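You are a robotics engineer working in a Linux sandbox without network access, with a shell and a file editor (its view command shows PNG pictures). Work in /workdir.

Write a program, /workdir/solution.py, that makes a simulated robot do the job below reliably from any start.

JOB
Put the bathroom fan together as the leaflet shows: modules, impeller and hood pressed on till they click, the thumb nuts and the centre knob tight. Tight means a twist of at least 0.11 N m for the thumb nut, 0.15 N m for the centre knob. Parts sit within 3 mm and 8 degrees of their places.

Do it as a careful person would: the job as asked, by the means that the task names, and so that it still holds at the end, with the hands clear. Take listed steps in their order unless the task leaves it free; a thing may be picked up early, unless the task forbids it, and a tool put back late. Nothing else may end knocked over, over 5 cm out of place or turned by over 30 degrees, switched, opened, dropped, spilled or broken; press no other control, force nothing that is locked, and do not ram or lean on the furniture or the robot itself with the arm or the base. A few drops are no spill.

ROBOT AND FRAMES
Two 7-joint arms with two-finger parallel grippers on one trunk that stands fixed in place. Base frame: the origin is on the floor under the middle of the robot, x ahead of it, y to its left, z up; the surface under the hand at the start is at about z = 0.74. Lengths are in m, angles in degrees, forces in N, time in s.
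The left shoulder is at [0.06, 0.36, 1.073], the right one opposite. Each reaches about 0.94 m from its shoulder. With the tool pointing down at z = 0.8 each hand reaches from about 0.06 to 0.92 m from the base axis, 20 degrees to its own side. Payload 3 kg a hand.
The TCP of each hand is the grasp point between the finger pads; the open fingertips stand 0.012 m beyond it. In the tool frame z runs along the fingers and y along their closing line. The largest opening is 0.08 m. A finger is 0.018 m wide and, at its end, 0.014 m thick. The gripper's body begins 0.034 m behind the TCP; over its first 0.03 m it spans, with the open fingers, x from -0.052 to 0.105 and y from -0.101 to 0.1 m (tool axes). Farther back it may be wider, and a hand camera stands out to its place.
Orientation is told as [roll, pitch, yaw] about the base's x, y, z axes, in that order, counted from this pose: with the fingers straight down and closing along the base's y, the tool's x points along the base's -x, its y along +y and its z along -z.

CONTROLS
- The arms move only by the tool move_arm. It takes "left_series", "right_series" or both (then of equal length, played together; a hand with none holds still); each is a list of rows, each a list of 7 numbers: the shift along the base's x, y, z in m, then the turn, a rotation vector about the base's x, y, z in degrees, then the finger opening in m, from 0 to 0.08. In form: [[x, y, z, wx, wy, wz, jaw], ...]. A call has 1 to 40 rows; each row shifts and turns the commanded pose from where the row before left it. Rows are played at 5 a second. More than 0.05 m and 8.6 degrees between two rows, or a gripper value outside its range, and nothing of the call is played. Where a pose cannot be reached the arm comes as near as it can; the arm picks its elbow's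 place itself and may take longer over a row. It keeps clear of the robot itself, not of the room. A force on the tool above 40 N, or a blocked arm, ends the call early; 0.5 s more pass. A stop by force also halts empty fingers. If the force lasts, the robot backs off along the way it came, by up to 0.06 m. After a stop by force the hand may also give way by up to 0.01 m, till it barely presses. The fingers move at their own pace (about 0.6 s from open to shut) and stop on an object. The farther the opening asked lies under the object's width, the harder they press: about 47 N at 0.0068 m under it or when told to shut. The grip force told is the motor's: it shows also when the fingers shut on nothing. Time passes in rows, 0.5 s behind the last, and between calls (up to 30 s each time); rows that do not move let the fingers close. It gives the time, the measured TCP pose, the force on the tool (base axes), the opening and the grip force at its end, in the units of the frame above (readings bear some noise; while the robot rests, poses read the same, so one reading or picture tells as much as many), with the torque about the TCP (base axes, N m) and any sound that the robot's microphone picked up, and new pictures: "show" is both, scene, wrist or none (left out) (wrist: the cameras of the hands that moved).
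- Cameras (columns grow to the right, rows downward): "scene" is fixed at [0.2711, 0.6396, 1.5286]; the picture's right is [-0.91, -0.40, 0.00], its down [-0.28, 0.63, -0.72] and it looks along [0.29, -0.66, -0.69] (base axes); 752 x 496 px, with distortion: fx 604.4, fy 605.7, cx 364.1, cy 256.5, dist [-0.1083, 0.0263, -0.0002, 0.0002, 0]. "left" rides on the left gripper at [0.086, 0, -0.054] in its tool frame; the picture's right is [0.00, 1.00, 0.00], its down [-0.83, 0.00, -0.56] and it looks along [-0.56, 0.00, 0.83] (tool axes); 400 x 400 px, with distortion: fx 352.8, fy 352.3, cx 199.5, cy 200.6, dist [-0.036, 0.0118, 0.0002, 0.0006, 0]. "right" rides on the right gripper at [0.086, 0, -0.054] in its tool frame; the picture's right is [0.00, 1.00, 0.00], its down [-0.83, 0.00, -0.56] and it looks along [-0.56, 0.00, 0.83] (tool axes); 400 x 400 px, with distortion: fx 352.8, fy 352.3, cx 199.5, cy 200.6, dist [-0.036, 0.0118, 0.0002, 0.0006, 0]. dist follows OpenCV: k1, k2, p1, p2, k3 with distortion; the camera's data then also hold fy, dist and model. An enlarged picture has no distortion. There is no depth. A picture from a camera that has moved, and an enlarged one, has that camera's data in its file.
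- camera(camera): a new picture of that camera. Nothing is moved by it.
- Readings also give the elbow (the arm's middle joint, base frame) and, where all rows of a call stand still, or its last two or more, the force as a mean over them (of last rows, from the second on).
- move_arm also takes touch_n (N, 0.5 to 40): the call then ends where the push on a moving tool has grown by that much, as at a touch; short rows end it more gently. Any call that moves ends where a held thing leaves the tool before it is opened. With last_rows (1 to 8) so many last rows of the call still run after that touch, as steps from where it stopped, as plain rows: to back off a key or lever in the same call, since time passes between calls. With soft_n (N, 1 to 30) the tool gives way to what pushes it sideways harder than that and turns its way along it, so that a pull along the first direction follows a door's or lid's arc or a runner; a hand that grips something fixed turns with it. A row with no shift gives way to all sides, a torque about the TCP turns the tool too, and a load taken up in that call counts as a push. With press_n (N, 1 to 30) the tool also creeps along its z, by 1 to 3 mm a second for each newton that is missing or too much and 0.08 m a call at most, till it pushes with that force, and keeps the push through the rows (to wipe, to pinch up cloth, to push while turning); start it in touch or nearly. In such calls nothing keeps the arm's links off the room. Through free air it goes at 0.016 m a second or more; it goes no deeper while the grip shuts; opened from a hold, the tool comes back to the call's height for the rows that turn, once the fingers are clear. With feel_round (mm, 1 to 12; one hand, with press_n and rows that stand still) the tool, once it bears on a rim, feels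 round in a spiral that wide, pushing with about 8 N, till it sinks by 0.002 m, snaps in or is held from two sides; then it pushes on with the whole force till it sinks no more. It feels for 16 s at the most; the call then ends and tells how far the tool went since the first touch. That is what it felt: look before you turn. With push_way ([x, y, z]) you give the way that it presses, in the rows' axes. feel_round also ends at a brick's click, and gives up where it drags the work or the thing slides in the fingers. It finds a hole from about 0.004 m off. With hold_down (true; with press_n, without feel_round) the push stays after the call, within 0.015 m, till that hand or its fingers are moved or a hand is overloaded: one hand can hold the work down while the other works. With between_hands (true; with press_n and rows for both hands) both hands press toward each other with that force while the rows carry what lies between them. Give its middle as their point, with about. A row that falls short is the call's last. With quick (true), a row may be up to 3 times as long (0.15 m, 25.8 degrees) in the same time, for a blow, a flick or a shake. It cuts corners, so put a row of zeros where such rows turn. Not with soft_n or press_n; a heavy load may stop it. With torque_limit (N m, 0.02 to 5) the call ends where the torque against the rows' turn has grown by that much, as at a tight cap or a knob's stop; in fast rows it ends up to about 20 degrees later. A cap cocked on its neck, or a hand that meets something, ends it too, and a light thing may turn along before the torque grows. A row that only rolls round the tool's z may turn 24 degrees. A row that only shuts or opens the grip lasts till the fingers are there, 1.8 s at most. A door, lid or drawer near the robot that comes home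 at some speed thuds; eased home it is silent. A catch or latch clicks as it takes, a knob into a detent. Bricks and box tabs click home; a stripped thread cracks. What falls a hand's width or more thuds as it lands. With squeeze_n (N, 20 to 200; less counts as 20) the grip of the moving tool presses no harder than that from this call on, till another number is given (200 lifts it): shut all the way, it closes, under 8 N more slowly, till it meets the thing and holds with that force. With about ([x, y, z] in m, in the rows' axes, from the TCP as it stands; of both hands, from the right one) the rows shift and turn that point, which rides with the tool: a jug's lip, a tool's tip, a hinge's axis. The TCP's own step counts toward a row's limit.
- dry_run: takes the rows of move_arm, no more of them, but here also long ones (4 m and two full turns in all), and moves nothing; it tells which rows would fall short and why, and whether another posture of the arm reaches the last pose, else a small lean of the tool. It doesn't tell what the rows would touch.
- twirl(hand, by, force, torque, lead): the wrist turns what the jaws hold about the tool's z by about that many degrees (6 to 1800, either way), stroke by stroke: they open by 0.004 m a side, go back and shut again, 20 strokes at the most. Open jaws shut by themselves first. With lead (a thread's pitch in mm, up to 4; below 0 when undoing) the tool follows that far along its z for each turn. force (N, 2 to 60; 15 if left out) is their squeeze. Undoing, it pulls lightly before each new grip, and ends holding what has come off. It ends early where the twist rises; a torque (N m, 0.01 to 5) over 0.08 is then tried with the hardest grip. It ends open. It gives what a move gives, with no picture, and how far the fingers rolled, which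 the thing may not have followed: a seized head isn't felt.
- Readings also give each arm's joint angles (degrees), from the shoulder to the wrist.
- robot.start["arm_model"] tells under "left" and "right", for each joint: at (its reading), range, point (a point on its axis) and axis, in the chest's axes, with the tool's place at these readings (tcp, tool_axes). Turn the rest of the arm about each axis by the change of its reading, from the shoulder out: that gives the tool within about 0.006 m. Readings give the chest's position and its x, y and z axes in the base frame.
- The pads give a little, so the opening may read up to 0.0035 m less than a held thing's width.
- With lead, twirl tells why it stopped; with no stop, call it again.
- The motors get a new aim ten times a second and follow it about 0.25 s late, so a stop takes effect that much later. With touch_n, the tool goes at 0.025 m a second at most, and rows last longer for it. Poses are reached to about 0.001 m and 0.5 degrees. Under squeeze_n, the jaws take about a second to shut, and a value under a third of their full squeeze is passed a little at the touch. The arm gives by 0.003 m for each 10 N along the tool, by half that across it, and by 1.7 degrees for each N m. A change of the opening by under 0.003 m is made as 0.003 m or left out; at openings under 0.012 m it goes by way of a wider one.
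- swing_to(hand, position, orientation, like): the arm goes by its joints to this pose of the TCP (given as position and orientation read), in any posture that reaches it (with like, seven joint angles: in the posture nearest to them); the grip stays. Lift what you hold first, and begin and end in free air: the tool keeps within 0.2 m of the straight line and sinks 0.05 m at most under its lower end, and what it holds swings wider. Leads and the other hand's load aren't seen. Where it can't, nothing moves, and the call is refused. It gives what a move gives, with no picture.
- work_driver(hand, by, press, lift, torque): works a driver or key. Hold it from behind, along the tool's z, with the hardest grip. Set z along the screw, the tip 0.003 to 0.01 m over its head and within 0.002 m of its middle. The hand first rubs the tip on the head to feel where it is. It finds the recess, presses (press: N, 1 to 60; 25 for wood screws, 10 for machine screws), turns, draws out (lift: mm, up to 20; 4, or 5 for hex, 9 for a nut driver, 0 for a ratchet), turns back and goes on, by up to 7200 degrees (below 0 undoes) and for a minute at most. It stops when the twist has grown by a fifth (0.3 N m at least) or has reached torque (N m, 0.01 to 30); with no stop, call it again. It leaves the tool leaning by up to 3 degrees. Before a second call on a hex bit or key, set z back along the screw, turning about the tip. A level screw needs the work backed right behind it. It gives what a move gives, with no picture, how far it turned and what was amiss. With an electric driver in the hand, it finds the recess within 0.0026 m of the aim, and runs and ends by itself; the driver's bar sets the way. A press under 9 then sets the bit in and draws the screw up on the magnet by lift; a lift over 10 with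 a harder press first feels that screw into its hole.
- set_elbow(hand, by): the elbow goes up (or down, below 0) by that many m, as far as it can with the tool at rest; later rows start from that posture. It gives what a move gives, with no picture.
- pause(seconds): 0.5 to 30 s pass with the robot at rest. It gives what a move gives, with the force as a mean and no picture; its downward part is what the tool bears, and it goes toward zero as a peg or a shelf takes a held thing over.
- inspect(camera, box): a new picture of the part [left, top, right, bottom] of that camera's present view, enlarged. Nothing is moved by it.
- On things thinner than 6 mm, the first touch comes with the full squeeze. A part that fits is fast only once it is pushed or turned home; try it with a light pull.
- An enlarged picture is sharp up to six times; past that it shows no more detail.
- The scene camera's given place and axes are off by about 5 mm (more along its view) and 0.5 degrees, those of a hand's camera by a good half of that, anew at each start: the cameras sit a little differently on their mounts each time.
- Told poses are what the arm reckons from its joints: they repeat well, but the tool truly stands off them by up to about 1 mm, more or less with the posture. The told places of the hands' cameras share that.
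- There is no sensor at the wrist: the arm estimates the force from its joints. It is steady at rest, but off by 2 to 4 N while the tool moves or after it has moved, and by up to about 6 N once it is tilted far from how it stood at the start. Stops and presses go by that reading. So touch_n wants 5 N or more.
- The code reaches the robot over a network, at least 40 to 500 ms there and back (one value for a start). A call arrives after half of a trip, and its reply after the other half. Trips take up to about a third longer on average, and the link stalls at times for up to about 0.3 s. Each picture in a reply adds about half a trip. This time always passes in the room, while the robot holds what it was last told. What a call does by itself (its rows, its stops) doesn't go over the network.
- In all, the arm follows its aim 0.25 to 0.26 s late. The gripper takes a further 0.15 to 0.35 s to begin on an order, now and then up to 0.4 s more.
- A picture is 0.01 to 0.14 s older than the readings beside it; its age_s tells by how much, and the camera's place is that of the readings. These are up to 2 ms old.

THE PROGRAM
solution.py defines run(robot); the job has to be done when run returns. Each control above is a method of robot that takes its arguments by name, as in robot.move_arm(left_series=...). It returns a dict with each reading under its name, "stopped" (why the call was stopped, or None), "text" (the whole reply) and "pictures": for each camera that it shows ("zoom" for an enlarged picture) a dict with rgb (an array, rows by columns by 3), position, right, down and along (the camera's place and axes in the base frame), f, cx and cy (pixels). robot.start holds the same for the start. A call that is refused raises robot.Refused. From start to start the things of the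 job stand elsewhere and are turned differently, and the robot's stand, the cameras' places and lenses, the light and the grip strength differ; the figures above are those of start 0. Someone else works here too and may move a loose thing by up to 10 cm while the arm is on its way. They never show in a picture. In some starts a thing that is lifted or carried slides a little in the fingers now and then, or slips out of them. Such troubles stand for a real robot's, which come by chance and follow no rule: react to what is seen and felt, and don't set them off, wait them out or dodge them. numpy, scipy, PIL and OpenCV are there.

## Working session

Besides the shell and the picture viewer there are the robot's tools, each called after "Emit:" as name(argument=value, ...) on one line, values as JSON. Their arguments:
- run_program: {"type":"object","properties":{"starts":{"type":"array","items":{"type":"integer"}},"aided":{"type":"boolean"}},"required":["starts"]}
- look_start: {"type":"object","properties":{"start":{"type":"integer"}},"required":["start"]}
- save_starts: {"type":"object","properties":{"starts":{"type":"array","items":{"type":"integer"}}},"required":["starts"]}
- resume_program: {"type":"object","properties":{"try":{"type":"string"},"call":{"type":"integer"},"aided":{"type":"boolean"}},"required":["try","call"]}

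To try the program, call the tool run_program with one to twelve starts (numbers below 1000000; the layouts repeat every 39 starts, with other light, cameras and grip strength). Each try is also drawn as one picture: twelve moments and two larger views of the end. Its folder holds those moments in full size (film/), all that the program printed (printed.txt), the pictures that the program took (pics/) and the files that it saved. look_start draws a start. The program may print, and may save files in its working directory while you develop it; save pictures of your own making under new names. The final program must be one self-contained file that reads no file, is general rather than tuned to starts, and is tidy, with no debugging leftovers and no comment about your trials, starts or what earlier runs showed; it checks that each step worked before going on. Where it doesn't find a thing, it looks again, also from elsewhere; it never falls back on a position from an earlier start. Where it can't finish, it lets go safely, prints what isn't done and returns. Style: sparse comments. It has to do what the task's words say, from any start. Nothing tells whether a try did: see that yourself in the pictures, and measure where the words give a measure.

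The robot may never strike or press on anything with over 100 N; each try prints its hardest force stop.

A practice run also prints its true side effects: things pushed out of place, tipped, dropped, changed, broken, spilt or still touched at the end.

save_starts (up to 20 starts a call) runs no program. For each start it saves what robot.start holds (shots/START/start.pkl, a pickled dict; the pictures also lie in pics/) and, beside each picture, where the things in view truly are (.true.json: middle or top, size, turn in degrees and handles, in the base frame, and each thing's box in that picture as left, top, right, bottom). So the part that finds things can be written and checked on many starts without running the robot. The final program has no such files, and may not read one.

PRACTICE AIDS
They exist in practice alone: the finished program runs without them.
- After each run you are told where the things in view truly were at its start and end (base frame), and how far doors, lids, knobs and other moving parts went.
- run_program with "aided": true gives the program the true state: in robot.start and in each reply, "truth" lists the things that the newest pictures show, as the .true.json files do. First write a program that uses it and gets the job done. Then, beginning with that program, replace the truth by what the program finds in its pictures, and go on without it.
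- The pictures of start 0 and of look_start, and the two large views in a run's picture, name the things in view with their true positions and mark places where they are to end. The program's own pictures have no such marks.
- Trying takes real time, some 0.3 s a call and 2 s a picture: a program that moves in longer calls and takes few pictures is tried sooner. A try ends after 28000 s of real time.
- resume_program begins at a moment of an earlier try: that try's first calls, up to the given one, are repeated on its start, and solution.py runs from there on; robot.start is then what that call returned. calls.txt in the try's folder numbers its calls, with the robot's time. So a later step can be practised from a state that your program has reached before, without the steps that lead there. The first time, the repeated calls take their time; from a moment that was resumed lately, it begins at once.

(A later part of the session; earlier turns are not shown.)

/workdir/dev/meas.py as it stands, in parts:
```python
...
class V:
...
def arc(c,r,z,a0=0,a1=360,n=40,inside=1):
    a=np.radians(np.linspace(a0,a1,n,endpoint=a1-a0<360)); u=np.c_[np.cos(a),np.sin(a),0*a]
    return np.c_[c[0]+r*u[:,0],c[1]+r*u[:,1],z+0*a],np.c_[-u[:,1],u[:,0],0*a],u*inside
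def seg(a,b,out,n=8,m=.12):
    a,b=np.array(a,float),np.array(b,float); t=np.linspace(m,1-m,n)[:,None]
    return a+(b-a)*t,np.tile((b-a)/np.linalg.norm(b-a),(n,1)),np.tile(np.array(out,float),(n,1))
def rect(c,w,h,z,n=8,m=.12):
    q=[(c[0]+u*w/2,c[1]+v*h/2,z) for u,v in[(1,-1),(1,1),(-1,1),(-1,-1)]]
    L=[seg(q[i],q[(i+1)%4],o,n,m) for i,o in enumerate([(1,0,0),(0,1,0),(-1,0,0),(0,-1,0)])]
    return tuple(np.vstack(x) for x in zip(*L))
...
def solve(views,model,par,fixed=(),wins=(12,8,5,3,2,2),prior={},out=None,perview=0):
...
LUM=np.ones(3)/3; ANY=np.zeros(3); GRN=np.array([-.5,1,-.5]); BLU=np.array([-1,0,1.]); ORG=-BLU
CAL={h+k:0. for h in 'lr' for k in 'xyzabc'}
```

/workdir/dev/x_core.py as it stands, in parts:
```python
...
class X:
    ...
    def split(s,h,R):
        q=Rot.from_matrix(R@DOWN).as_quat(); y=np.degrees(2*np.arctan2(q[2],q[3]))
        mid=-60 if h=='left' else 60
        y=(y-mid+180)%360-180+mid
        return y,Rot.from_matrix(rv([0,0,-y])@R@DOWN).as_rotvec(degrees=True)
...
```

View /workdir/tmp/a.png

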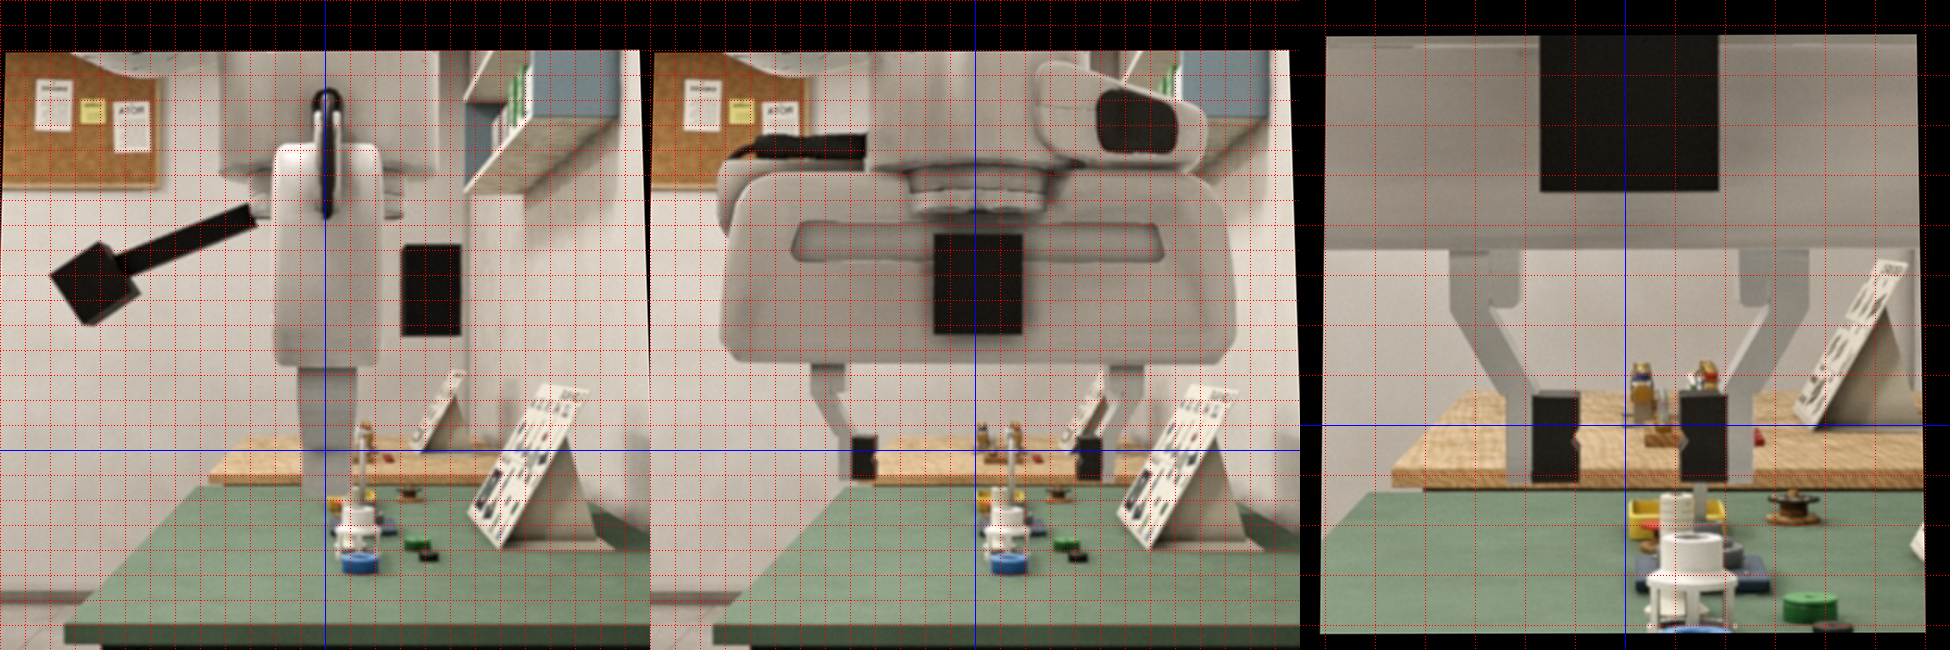

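View /workdir/tmp/b.png

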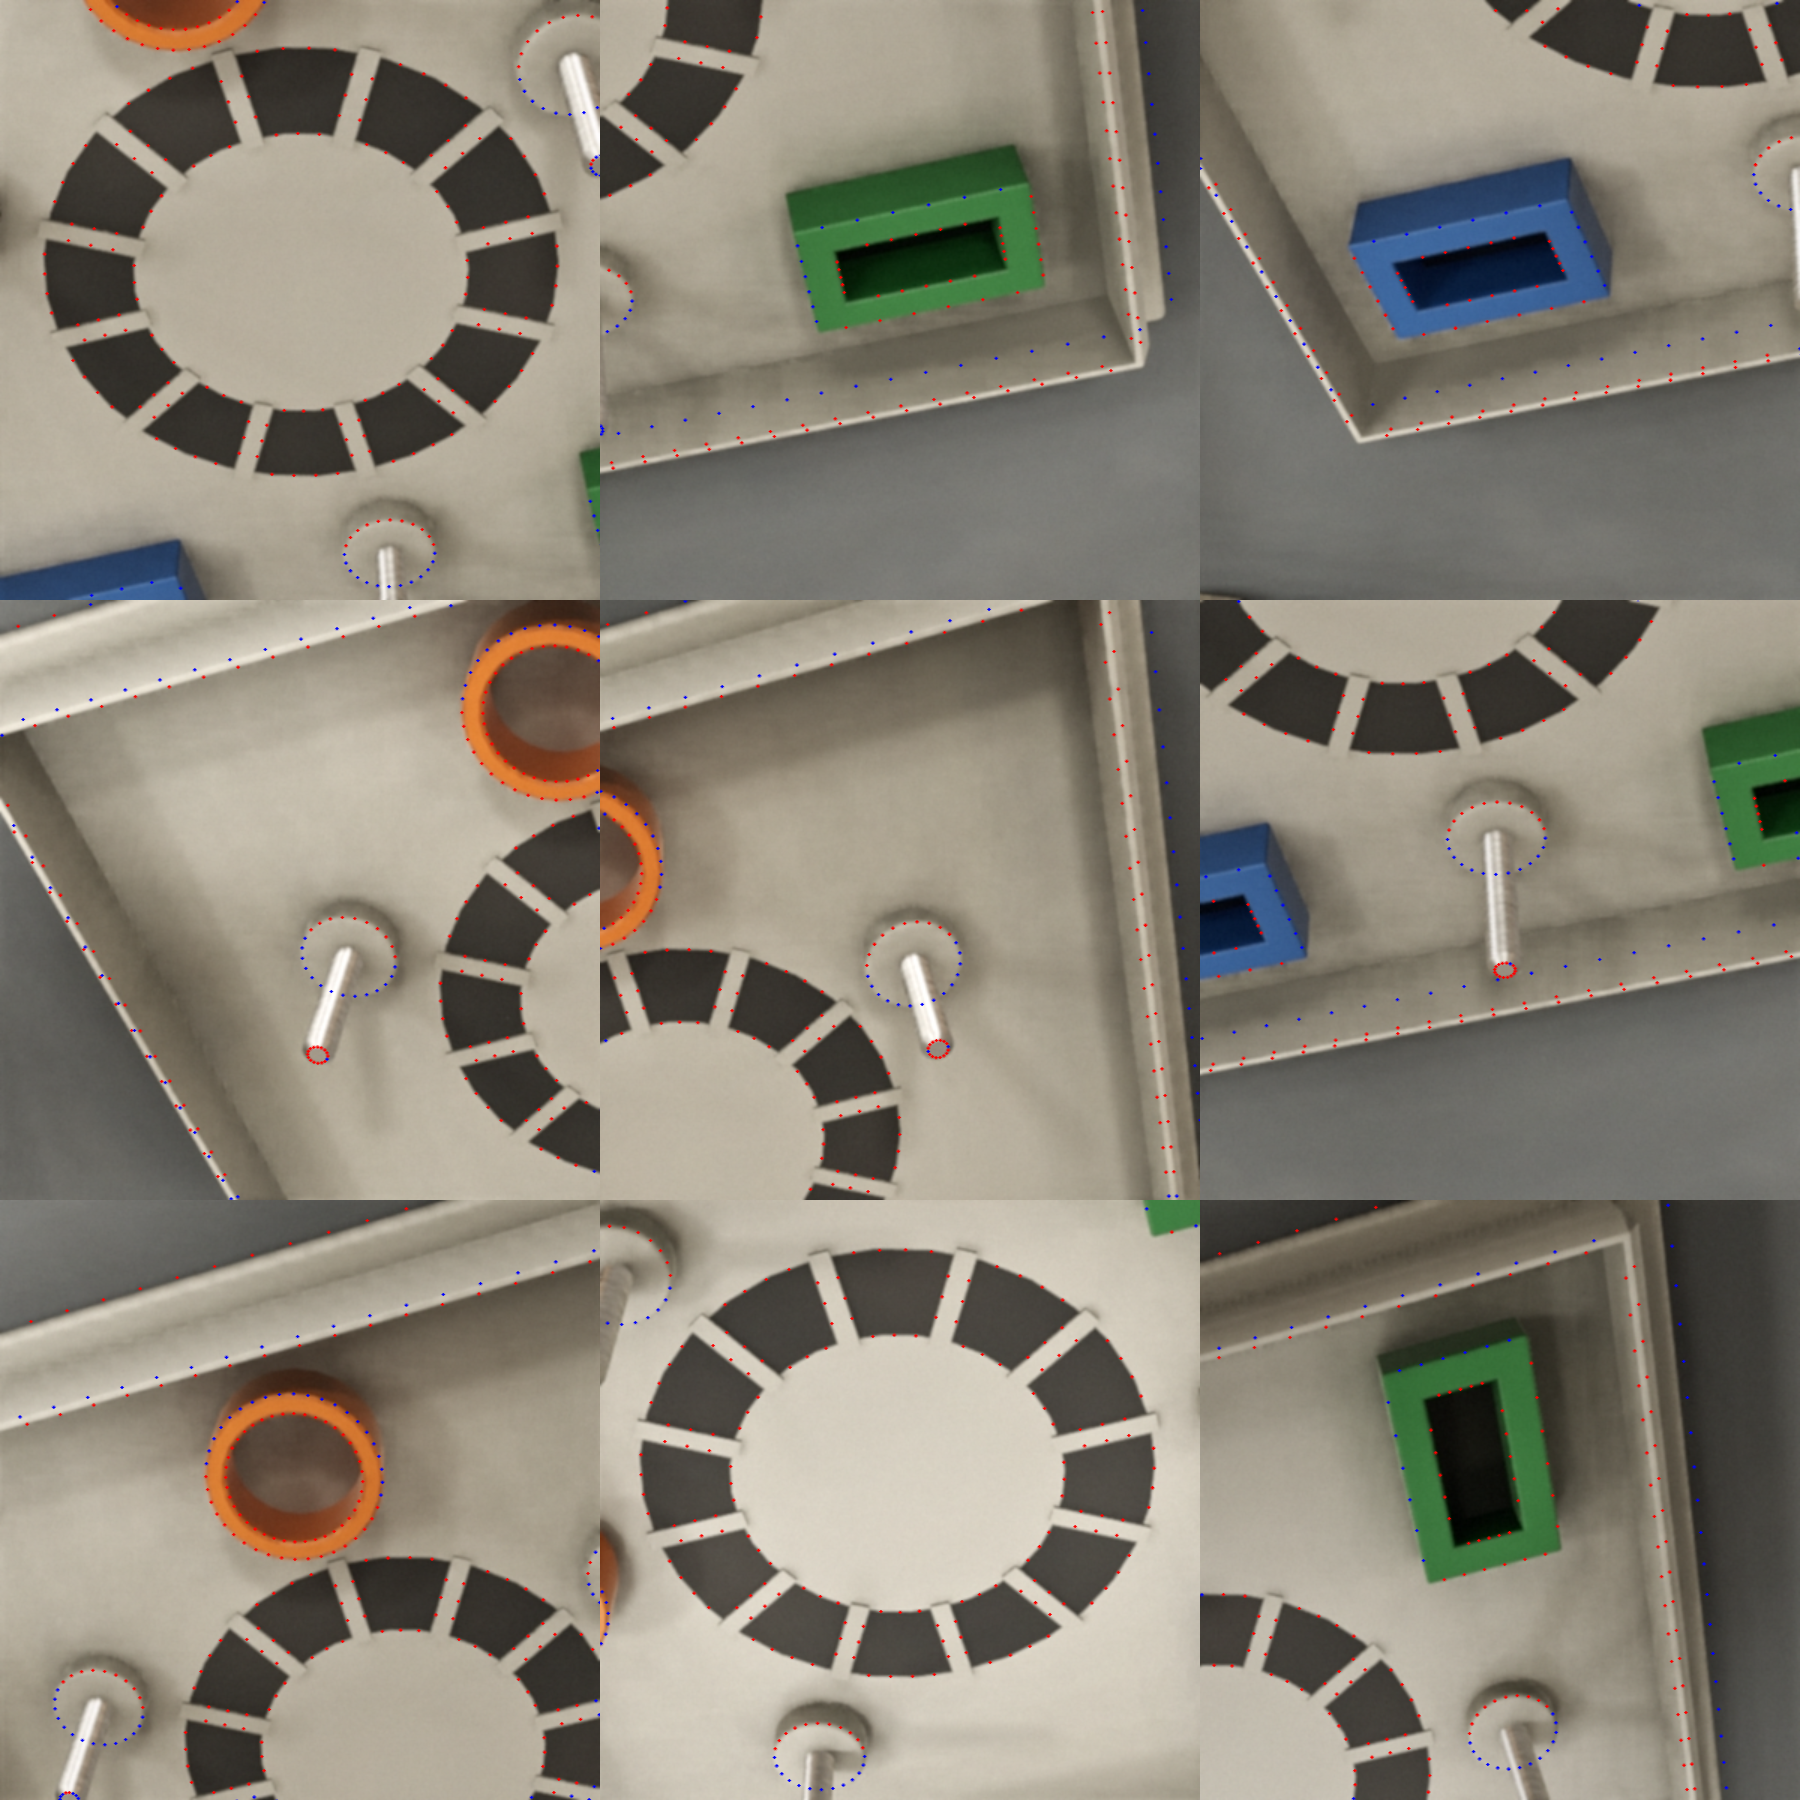

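```bash
cd /workdir/dev; cat > m5.py <<'E'
from m1 import *
import sys
L=pickle.load(open('../data_e1/log.pkl','rb'))
q=pickle.load(open('../tmp/q4.pkl','rb'))
q={k:v for k,v in q.items() if k[0]!='v'}
q.update(zs=3.4,sz=13.1,cz=15,sx=54,sy=58,cy=-62,pc=0)
vs=[V(e) for e in L if e['name'].startswith('plate')]
pri={h+k:(0,3 if k in'xyz' else .3) for h in 'lr' for k in 'xyzabc'}
q=solve(vs,plate,q,fixed=[k for k in q if k not in list(CAL)+['x','y','yaw','ro','ri','sw']],wins=(4,3,2),prior=pri,perview=.3)
cal={k:q[k] for k in CAL}
pickle.dump(cal,open('../tmp/cal.pkl','wb'))
def part(n,model,par,x,y,yaw=0,fix=(),wins=(14,10,6,4,3,2),out=None):
    vs=[V(e) for e in L if e['name'].startswith(n)]
    print('==',n)
    q=dict(cal,x=x,y=y,z=740,yaw=yaw,**par)
    q=solve(vs,model,q,fixed=[k for k in q if k not in('x','y','yaw') or k in fix],wins=(20,12))
    q=solve(vs,model,q,fixed=list(CAL)+['z']+list(fix),wins=wins,out=f'../tmp/p_{n}.png',prior={k:(v,2) for k,v in par.items()})
def motor(q):
    E=[]
    for a in(90,210,330):
        u=np.array([np.cos(np.radians(a)),np.sin(np.radians(a)),0]);t=np.array([-u[1],u[0],0]); c=56*u; z=np.array([0,0,q['az']])
        E+=[(arc(c,q['hr'],q['az'],n=24),-LUM),(arc(c,q['er'],q['az'],a-120,a+120,n=24),LUM,1)]
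        for sg in(1,-1): E.append((seg(u*30+t*sg*q['aw']+z,u*50+t*sg*q['aw']+z,t*sg),LUM,1))
    return E+[(arc((0,0),q['br'],q['bz']),ANY,1),(arc((0,0),q['cr'],q['cz']),ANY),(arc((0,0),q['tr'],q['tz']),ANY),(arc((0,0),q['Br'],q['Bz']),ORG,-1),(arc((0,0),q['Br'],q['BZ']),BLU,-1)]
part('motor',motor,dict(az=18,hr=3.2,er=8,aw=6,br=19.5,bz=35,cr=5.5,cz=39,tr=2,tz=58,Br=20,Bz=20,BZ=30),645,50,-90)
part('imp',lambda q:[(arc((0,0),q['hr'],q['hz']),-LUM),(arc((0,0),q['R'],q['Z']),ANY,1)],dict(hr=3.2,hz=25,R=15.5,Z=25),732,260,fix=['yaw'])
part('nut',lambda q:[(arc((0,0),q['hr'],q['hz']),-LUM,1),(arc((0,0),q['R'],q['Z']),ORG,1),(arc((0,0),q['R'],q['Z0']),ORG,-1)],dict(hr=2.8,hz=11.5,R=10,Z=11.5,Z0=.5),501,133,fix=['yaw'])
part('bush',lambda q:[(arc((0,0),q['R'],q['Z']),-LUM,1),(arc((0,0),q['R'],q['Z0']),-LUM,-1)],dict(R=8,Z=9.5,Z0=.5),507,246,fix=['yaw'])
part('cap',lambda q:[(arc((0,0),q['hr'],q['hz']),-LUM),(arc((0,0),q['R'],q['Z']),ORG,1),(arc((0,0),q['R'],q['Z0']),ORG,-1)],dict(hr=7,hz=34,R=10,Z=33,Z0=1),457,-5,fix=['yaw'])
part('knob',lambda q:[(arc((0,0),q['R'],q['Z']),ANY,1),(arc((0,0),q['R0'],q['Z0']),ANY,-1)],dict(R=12.5,R0=13,Z=16,Z0=.5),491,-534,fix=['yaw'])
part('disc',lambda q:[(arc((0,0),q['hr'],q['hz']),-LUM),(arc((0,0),q['R'],q['Z']),LUM,1),(arc((0,0),q['R'],q['Z0']),ORG,-1),(arc((0,0),q['br'],q['bz']),ANY,1)],dict(hr=3.2,hz=16,R=72,Z=3,Z0=0,br=18,bz=15),486,-350,fix=['yaw'])
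part('mat',lambda q:[(arc((0,0),q['hr'],q['hz']),-LUM),(arc((0,0),q['R'],q['Z']),-LUM,1),(arc((0,0),q['R'],q['Z0']),-LUM,-1),(arc((0,0),q['br'],q['bz']),-LUM,1),(arc((0,0),q['br'],q['bZ']),-LUM,-1),(arc((0,0),q['mr'],q['mz']),LUM)],dict(hr=14.5,hz=16,R=60,Z=4,Z0=0,br=22,bz=16,bZ=4,mr=56,mz=4),864,-491,fix=['yaw'])
def hood(q):
    E=[(rect((0,0),q['W'],q['W'],q['H'],12),LUM,1),(rect((0,0),q['W0'],q['W0'],0,12),LUM,-1),(arc((0,0),q['br'],q['bz']),ANY,1),(arc((0,0),q['tr'],q['tz']),ANY)]
    for k in range(8): E.append((arc((0,0),q['gr'],q['H'],45*k+8,45*k+37,4),-LUM,-1))
    return E
part('hood',hood,dict(W=178,W0=178,H=82,br=13,bz=100,tr=1.5,tz=122,gr=48),675,-385,-91)
def mod(col):
    def f(q):
        return [(rect((0,q['oy']),q['W'],q['H'],q['T']),col,1),(rect((0,q['oy']),q['W'],q['H'],q['T0']),col,-1),(seg((-q['w']/2,q['py'],q['pz']),(q['w']/2,q['py'],q['pz']),(0,1,0)),-LUM)]+[(seg((s*q['w']/2,q['py'],q['pz']),(s*q['w']/2,9,q['pz']),(s,0,0)),-LUM,1) for s in(1,-1)]
    return f
part('timer',mod(GRN),dict(oy=-4.5,W=36,H=26,T=21.5,T0=.5,w=24,py=17.5,pz=16),743,39,-174,fix=['oy'])
part('hum',mod(BLU),dict(oy=-4.5,W=36,H=26,T=21.5,T0=.5,w=24,py=17.5,pz=16),469,-158,-82,fix=['oy'])
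ims=[cv2.imread(f'../tmp/p_{n}.png')[:600,:600] for n in 'motor imp nut bush cap knob disc mat hood timer hum'.split()]; ims.append(cv2.imread('../tmp/p_hood.png')[:600,600:1200])
cv2.imwrite('../tmp/a.png',np.vstack([np.hstack(ims[i:i+3]) for i in range(0,12,3)]))
E
time python3 m5.py | grep -v '^n '
```

```text
{'lx': 1.68, 'ly': 0.38, 'lz': 0.07, 'la': -0.36, 'lb': -0.14, 'lc': 0.35, 'rx': 2.66, 'ry': 3.66, 'rz': -5.13, 'ra': 0.06, 'rb': 0.12, 'rc': -0.01, 'x': 643.49, 'y': -135.23, 'yaw': -74.44, 'ro': 40.37, 'ri': 26.5, 'sw': 1.8}
[[-0.04, 0.02, -0.03, -0.0, -0.01, 0.0], [-0.02, -0.07, -0.04, -0.0, -0.0, -0.0], [-0.08, -0.01, 0.07, -0.0, -0.0, 0.0], [0.07, -0.03, 0.45, 0.01, 0.02, 0.01], [-0.01, 0.02, -0.33, -0.0, 0.0, -0.0], [-0.06, 0.33, 0.52, -0.01, -0.01, -0.0], [0.1, -0.28, -0.86, 0.01, 0.01, -0.0], [0.21, 0.07, 1.33, -0.0, 0.0, -0.0], [0.54, 0.09, -0.05, -0.01, 0.0, 0.0], [-0.0, -0.02, -0.01, 0.0, 0.0, 0.0], [-0.17, -0.73, -0.01, 0.0, -0.01, 0.0], [-0.0, -1.49, 0.04, 0.0, 0.0, -0.02], [0.93, -0.0, 0.04, -0.0, -0.0, 0.0], [-0.05, -0.5, 0.55, 0.0, -0.01, 0.0], [0.03, 0.05, -0.08, -0.05, 0.07, -0.0], [0.34, -0.02, 0.94, 0.0, 0.0, -0.0]]
== motor
{'x': 644.14, 'y': 50.82, 'yaw': -90.0}
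{'x': 644.71, 'y': 50.49, 'yaw': -89.98, 'az': 13.67, 'hr': 3.32, 'er': 9.66, 'aw': 6.94, 'br': 21.35, 'bz': 35.04, 'cr': 6.08, 'cz': 39.19, 'tr': 2.56, 'tz': 57.43, 'Br': 21.41, 'Bz': 17.29, 'BZ': 30.28}
== imp
{'x': 731.46, 'y': 260.99}
{'x': 731.39, 'y': 260.94, 'hr': 3.44, 'hz': 24.63, 'R': 17.36, 'Z': 24.62}
== nut
{'x': 500.53, 'y': 134.28}
{'x': 500.68, 'y': 134.12, 'hr': 2.71, 'hz': 11.25, 'R': 10.3, 'Z': 10.76, 'Z0': -0.12}
== bush
{'x': 507.12, 'y': 246.7}
{'x': 507.3, 'y': 246.56, 'R': 8.12, 'Z': 8.54, 'Z0': 0.29}
== cap
{'x': 457.07, 'y': -4.01}
{'x': 457.23, 'y': -4.19, 'hr': 7.16, 'hz': 33.93, 'R': 10.04, 'Z': 32.56, 'Z0': 0.12}
== knob
{'x': 491.0, 'y': -533.23}
{'x': 491.0, 'y': -533.14, 'R': 12.71, 'R0': 12.63, 'Z': 15.5, 'Z0': -1.01}
== disc
{'x': 485.78, 'y': -348.57}
{'x': 485.3, 'y': -348.84, 'hr': 3.66, 'hz': 17.06, 'R': 72.86, 'Z': 2.34, 'Z0': -1.63, 'br': 20.5, 'bz': 14.84}
== mat
{'x': 865.11, 'y': -490.99}
{'x': 865.06, 'y': -490.59, 'hr': 16.07, 'hz': 13.89, 'R': 60.98, 'Z': 3.62, 'Z0': -1.62, 'br': 24.36, 'bz': 14.0, 'bZ': 3.37, 'mr': 56.78, 'mz': 3.37}
== hood
{'x': 676.77, 'y': -384.32, 'yaw': -91.31}
{'x': 674.91, 'y': -384.32, 'yaw': -91.16, 'W': 180.07, 'W0': 180.09, 'H': 78.44, 'br': 14.15, 'bz': 101.95, 'tr': 3.02, 'tz': 122.5, 'gr': 42.08}
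== timer
{'x': 742.84, 'y': 39.5, 'yaw': -174.28}
{'x': 742.81, 'y': 40.08, 'yaw': -173.9, 'W': 36.91, 'H': 27.98, 'T': 20.93, 'T0': 1.2, 'w': 24.35, 'py': 18.54, 'pz': 15.14}
== hum
{'x': 468.83, 'y': -157.82, 'yaw': -82.07}
{'x': 468.01, 'y': -157.46, 'yaw': -82.25, 'W': 37.43, 'H': 27.84, 'T': 21.2, 'T0': 2.17, 'w': 25.21, 'py': 18.7, 'pz': 15.24}
real	0m18.448s
user	0m24.593s
sys	0m0.346s
```

View /workdir/tmp/a.png

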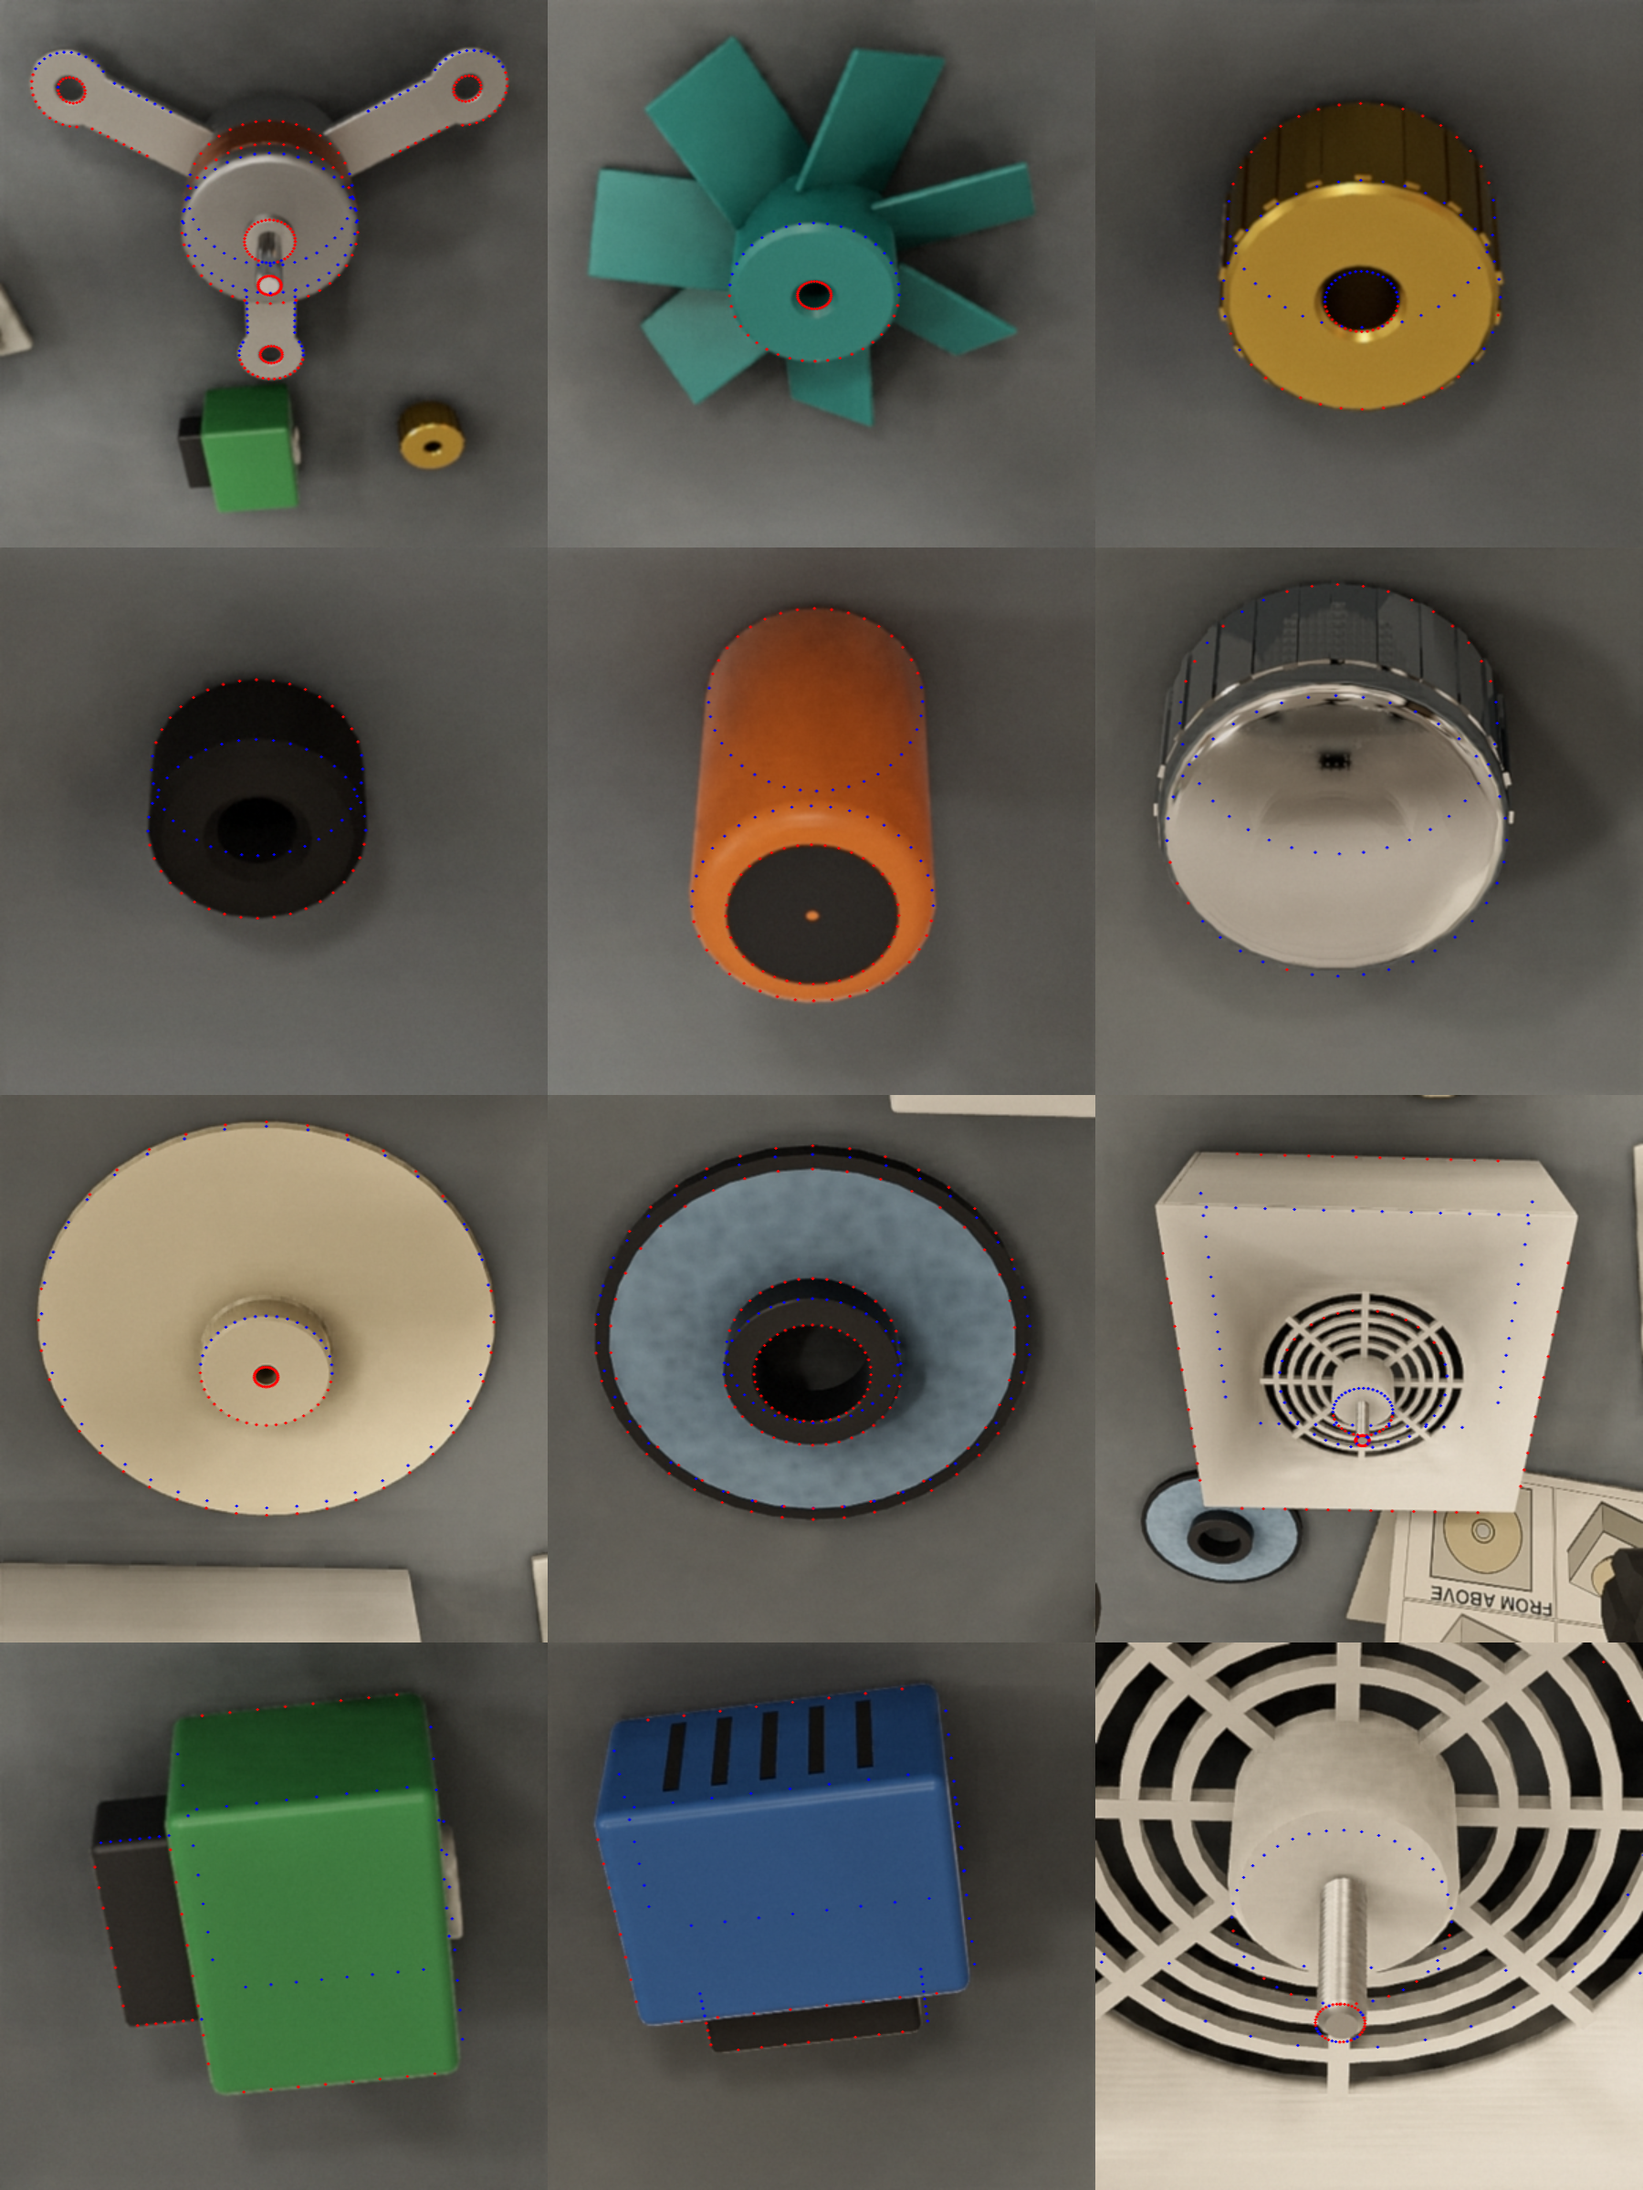

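```bash
cd /workdir/dev; cat > m6.py <<'E'
from m1 import *
L=pickle.load(open('../data_e2/log.pkl','rb'))
q=pickle.load(open('../tmp/q4.pkl','rb'))
q={k:v for k,v in q.items() if k[0]!='v'}
vs=[V(e) for e in L if e['name'].startswith('pm')]
pri={h+k:(0,3 if k in'xyz' else .3) for h in 'l' for k in 'xyzabc'}
R=['r'+k for k in 'xyzabc']
for k in 'ro ri cy co ci sx sy ow oh Sw Sh sr rw rW'.split(): q[k]*=55/56
q.update(lz=4.5,zs=3.4,zp=4,sw=1.5,sz=13,cz=14.8,bz=8.6,tz=36.5,rZ=18.6,rW=165.8,bw=182,Bz=0.3,bW=182,BZ=2.7)
def pl3(q):
    E=[]
    for k in range(12):
        a=30*k; u=np.array([np.cos(np.radians(a)),np.sin(np.radians(a)),0]); t=np.array([-u[1],u[0],0]); z=np.array([0,0,q['zp']])
        E+=[(arc((0,0),q['ro'],q['zs'],a+7,a+23,4),-LUM),(arc((0,0),q['ri'],q['zs'],a+8,a+22,3,-1),-LUM)]
        for sg in(1,-1): E.append((seg(u*q['ri']+t*sg*q['sw']+z,u*q['ro']+t*sg*q['sw']+z,t*sg,3,.25),LUM,1))
    E+=[(arc((0,q['cy']),q['co'],q['cz']),ORG,1),(arc((0,q['cy']),q['ci'],q['cz'],inside=-1),np.array([1,0,0]))]
    for sg,col in((1,BLU),(-1,GRN)):
        c=(sg*q['sx'],q['sy'])
        E+=[(rect(c,q['ow'],q['oh'],q['sz'],5,.2),-LUM),(rect(c,q['Sw'],q['Sh'],q['sz'],6),col,1)]
    for a in(90,210,330):
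        c=q['sr']*np.array([np.cos(np.radians(a)),np.sin(np.radians(a))])
        E+=[(arc(c,q['br'],q['bz'],n=24),ANY,-1),(arc(c,q['tr'],q['tz'],n=16),ANY)]
    return E+[(rect((0,0),q['rw'],q['rw'],q['rZ'],30,.03),-LUM),(rect((0,0),q['rW'],q['rW'],q['rZ'],30,.03),LUM,1),(rect((0,0),q['bw'],q['bw'],q['Bz'],30,.03),LUM,-1)]
q.update(sx=53)
q=solve(vs,pl3,q,fixed=['z','zs','sx','bW','BZ','Bz']+R,wins=(6,5,3,2),prior=pri,perview=.3,out='../tmp/b.png')
pickle.dump(q,open('../tmp/q6.pkl','wb'))
E
python3 m6.py; sed -i "s/q4.pkl/q6.pkl/; s/q.update(zs=3.4,sz=13.1,cz=15,sx=54,sy=58,cy=-62,pc=0)/q.update(pc=0)/" m5.py; python3 m5.py | grep -v '^n '
```

```text
n 5446 mad px 0.1684475341593651
{'lx': 2.2, 'ly': -0.02, 'lz': 5.37, 'la': -0.42, 'lb': -0.22, 'lc': 0.53, 'x': 643.94, 'y': -135.01, 'yaw': -74.6, 'ro': 39.79, 'ri': 25.95, 'sw': 1.65, 'cy': -60.97, 'co': 13.58, 'ci': 10.54, 'cz': 14.77, 'sy': 56.98, 'ow': 25.08, 'oh': 10.99, 'sz': 13.11, 'Sw': 35.66, 'Sh': 21.73, 'rw': 163.88, 'bw': 181.73, 'bz': 8.63, 'rZ': 19.16, 'rW': 166.16, 'pc': -0.2, 'sr': 54.97, 'br': 7.68, 'tz': 36.32, 'tr': 1.47, 'zp': 4.15}
[[-0.07, 0.34, 0.04, -0.01, -0.01, -0.02], [-0.01, 0.22, -0.06, 0.07, 0.06, 0.02], [0.01, -0.01, 0.18, 0.15, -0.01, -0.01], [0.02, -0.02, -0.0, -0.01, -0.11, -0.1], [0.04, -0.15, -0.04, 0.01, 0.01, 0.02]]
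{'lx': 1.71, 'ly': 0.08, 'lz': 5.15, 'la': -0.42, 'lb': -0.15, 'lc': 0.41, 'rx': 2.81, 'ry': 3.01, 'rz': 0.64, 'ra': -0.05, 'rb': 0.1, 'rc': 0.03, 'x': 643.43, 'y': -135.22, 'yaw': -74.48, 'ro': 39.68, 'ri': 26.05, 'sw': 1.77}
[[-0.04, -0.0, -0.03, 0.0, -0.01, -0.0], [-0.04, -0.09, -0.01, 0.0, -0.01, -0.0], [-0.12, 0.01, 0.23, -0.0, -0.0, 0.0], [0.07, -0.01, 0.78, 0.01, 0.02, 0.02], [0.03, 0.0, -0.32, -0.0, 0.01, -0.0], [-0.09, 0.32, 0.06, -0.0, -0.01, -0.0], [0.13, -0.33, -0.76, 0.0, 0.0, -0.0], [0.19, 0.09, -0.02, -0.01, 0.0, -0.0], [0.46, 0.07, -0.03, -0.01, 0.01, -0.0], [-0.0, -0.02, 0.0, 0.01, -0.0, -0.0], [-0.17, -0.02, -0.04, 0.13, -0.01, -0.03], [-0.03, -0.01, 0.01, 0.25, -0.0, -0.06], [0.8, -0.0, 0.05, 0.0, 0.0, 0.02], [-0.11, -0.51, 0.04, 0.0, -0.01, 0.0], [0.06, 0.31, 0.0, -0.01, 0.05, 0.01], [0.19, -0.01, -0.03, -0.0, 0.01, 0.0]]
== motor
{'x': 644.62, 'y': 50.96, 'yaw': -90.33}
{'x': 645.09, 'y': 50.46, 'yaw': -90.04, 'az': 12.52, 'hr': 3.27, 'er': 9.43, 'aw': 7.5, 'br': 20.91, 'bz': 34.62, 'cr': 5.96, 'cz': 38.72, 'tr': 2.47, 'tz': 56.54, 'Br': 20.97, 'Bz': 17.38, 'BZ': 30.07}
== imp
{'x': 731.16, 'y': 261.03}
{'x': 731.33, 'y': 260.97, 'hr': 3.37, 'hz': 24.25, 'R': 16.96, 'Z': 24.25}
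== nut
{'x': 500.36, 'y': 134.37}
{'x': 500.68, 'y': 134.15, 'hr': 2.62, 'hz': 11.02, 'R': 10.05, 'Z': 10.55, 'Z0': -0.17}
== bush
{'x': 507.05, 'y': 246.8}
{'x': 507.26, 'y': 246.59, 'R': 7.94, 'Z': 8.32, 'Z0': 0.27}
== cap
{'x': 456.87, 'y': -3.9}
{'x': 457.04, 'y': -4.14, 'hr': 6.99, 'hz': 33.61, 'R': 9.94, 'Z': 32.07, 'Z0': 0.89}
== knob
{'x': 490.71, 'y': -533.12}
{'x': 490.9, 'y': -533.02, 'R': 12.41, 'R0': 12.31, 'Z': 14.87, 'Z0': -1.02}
== disc
{'x': 485.5, 'y': -348.52}
{'x': 485.22, 'y': -348.72, 'hr': 3.58, 'hz': 16.42, 'R': 71.21, 'Z': 2.45, 'Z0': -1.56, 'br': 20.04, 'bz': 14.61}
== mat
{'x': 864.65, 'y': -490.37}
{'x': 865.11, 'y': -490.52, 'hr': 15.81, 'hz': 13.8, 'R': 60.01, 'Z': 3.79, 'Z0': -1.58, 'br': 23.96, 'bz': 13.94, 'bZ': 3.38, 'mr': 55.93, 'mz': 3.49}
== hood
{'x': 676.05, 'y': -384.13, 'yaw': -91.52}
{'x': 674.87, 'y': -384.25, 'yaw': -91.2, 'W': 177.06, 'W0': 176.9, 'H': 78.18, 'br': 13.42, 'bz': 100.22, 'tr': 2.95, 'tz': 121.41, 'gr': 41.38}
== timer
{'x': 742.54, 'y': 40.06, 'yaw': -174.45}
{'x': 742.85, 'y': 39.97, 'yaw': -174.0, 'W': 35.98, 'H': 27.32, 'T': 20.58, 'T0': 1.18, 'w': 23.84, 'py': 18.03, 'pz': 14.86}
== hum
{'x': 468.21, 'y': -157.41, 'yaw': -82.55}
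{'x': 467.97, 'y': -157.48, 'yaw': -82.32, 'W': 35.98, 'H': 26.86, 'T': 21.07, 'T0': 1.61, 'w': 24.13, 'py': 17.97, 'pz': 15.28}
```

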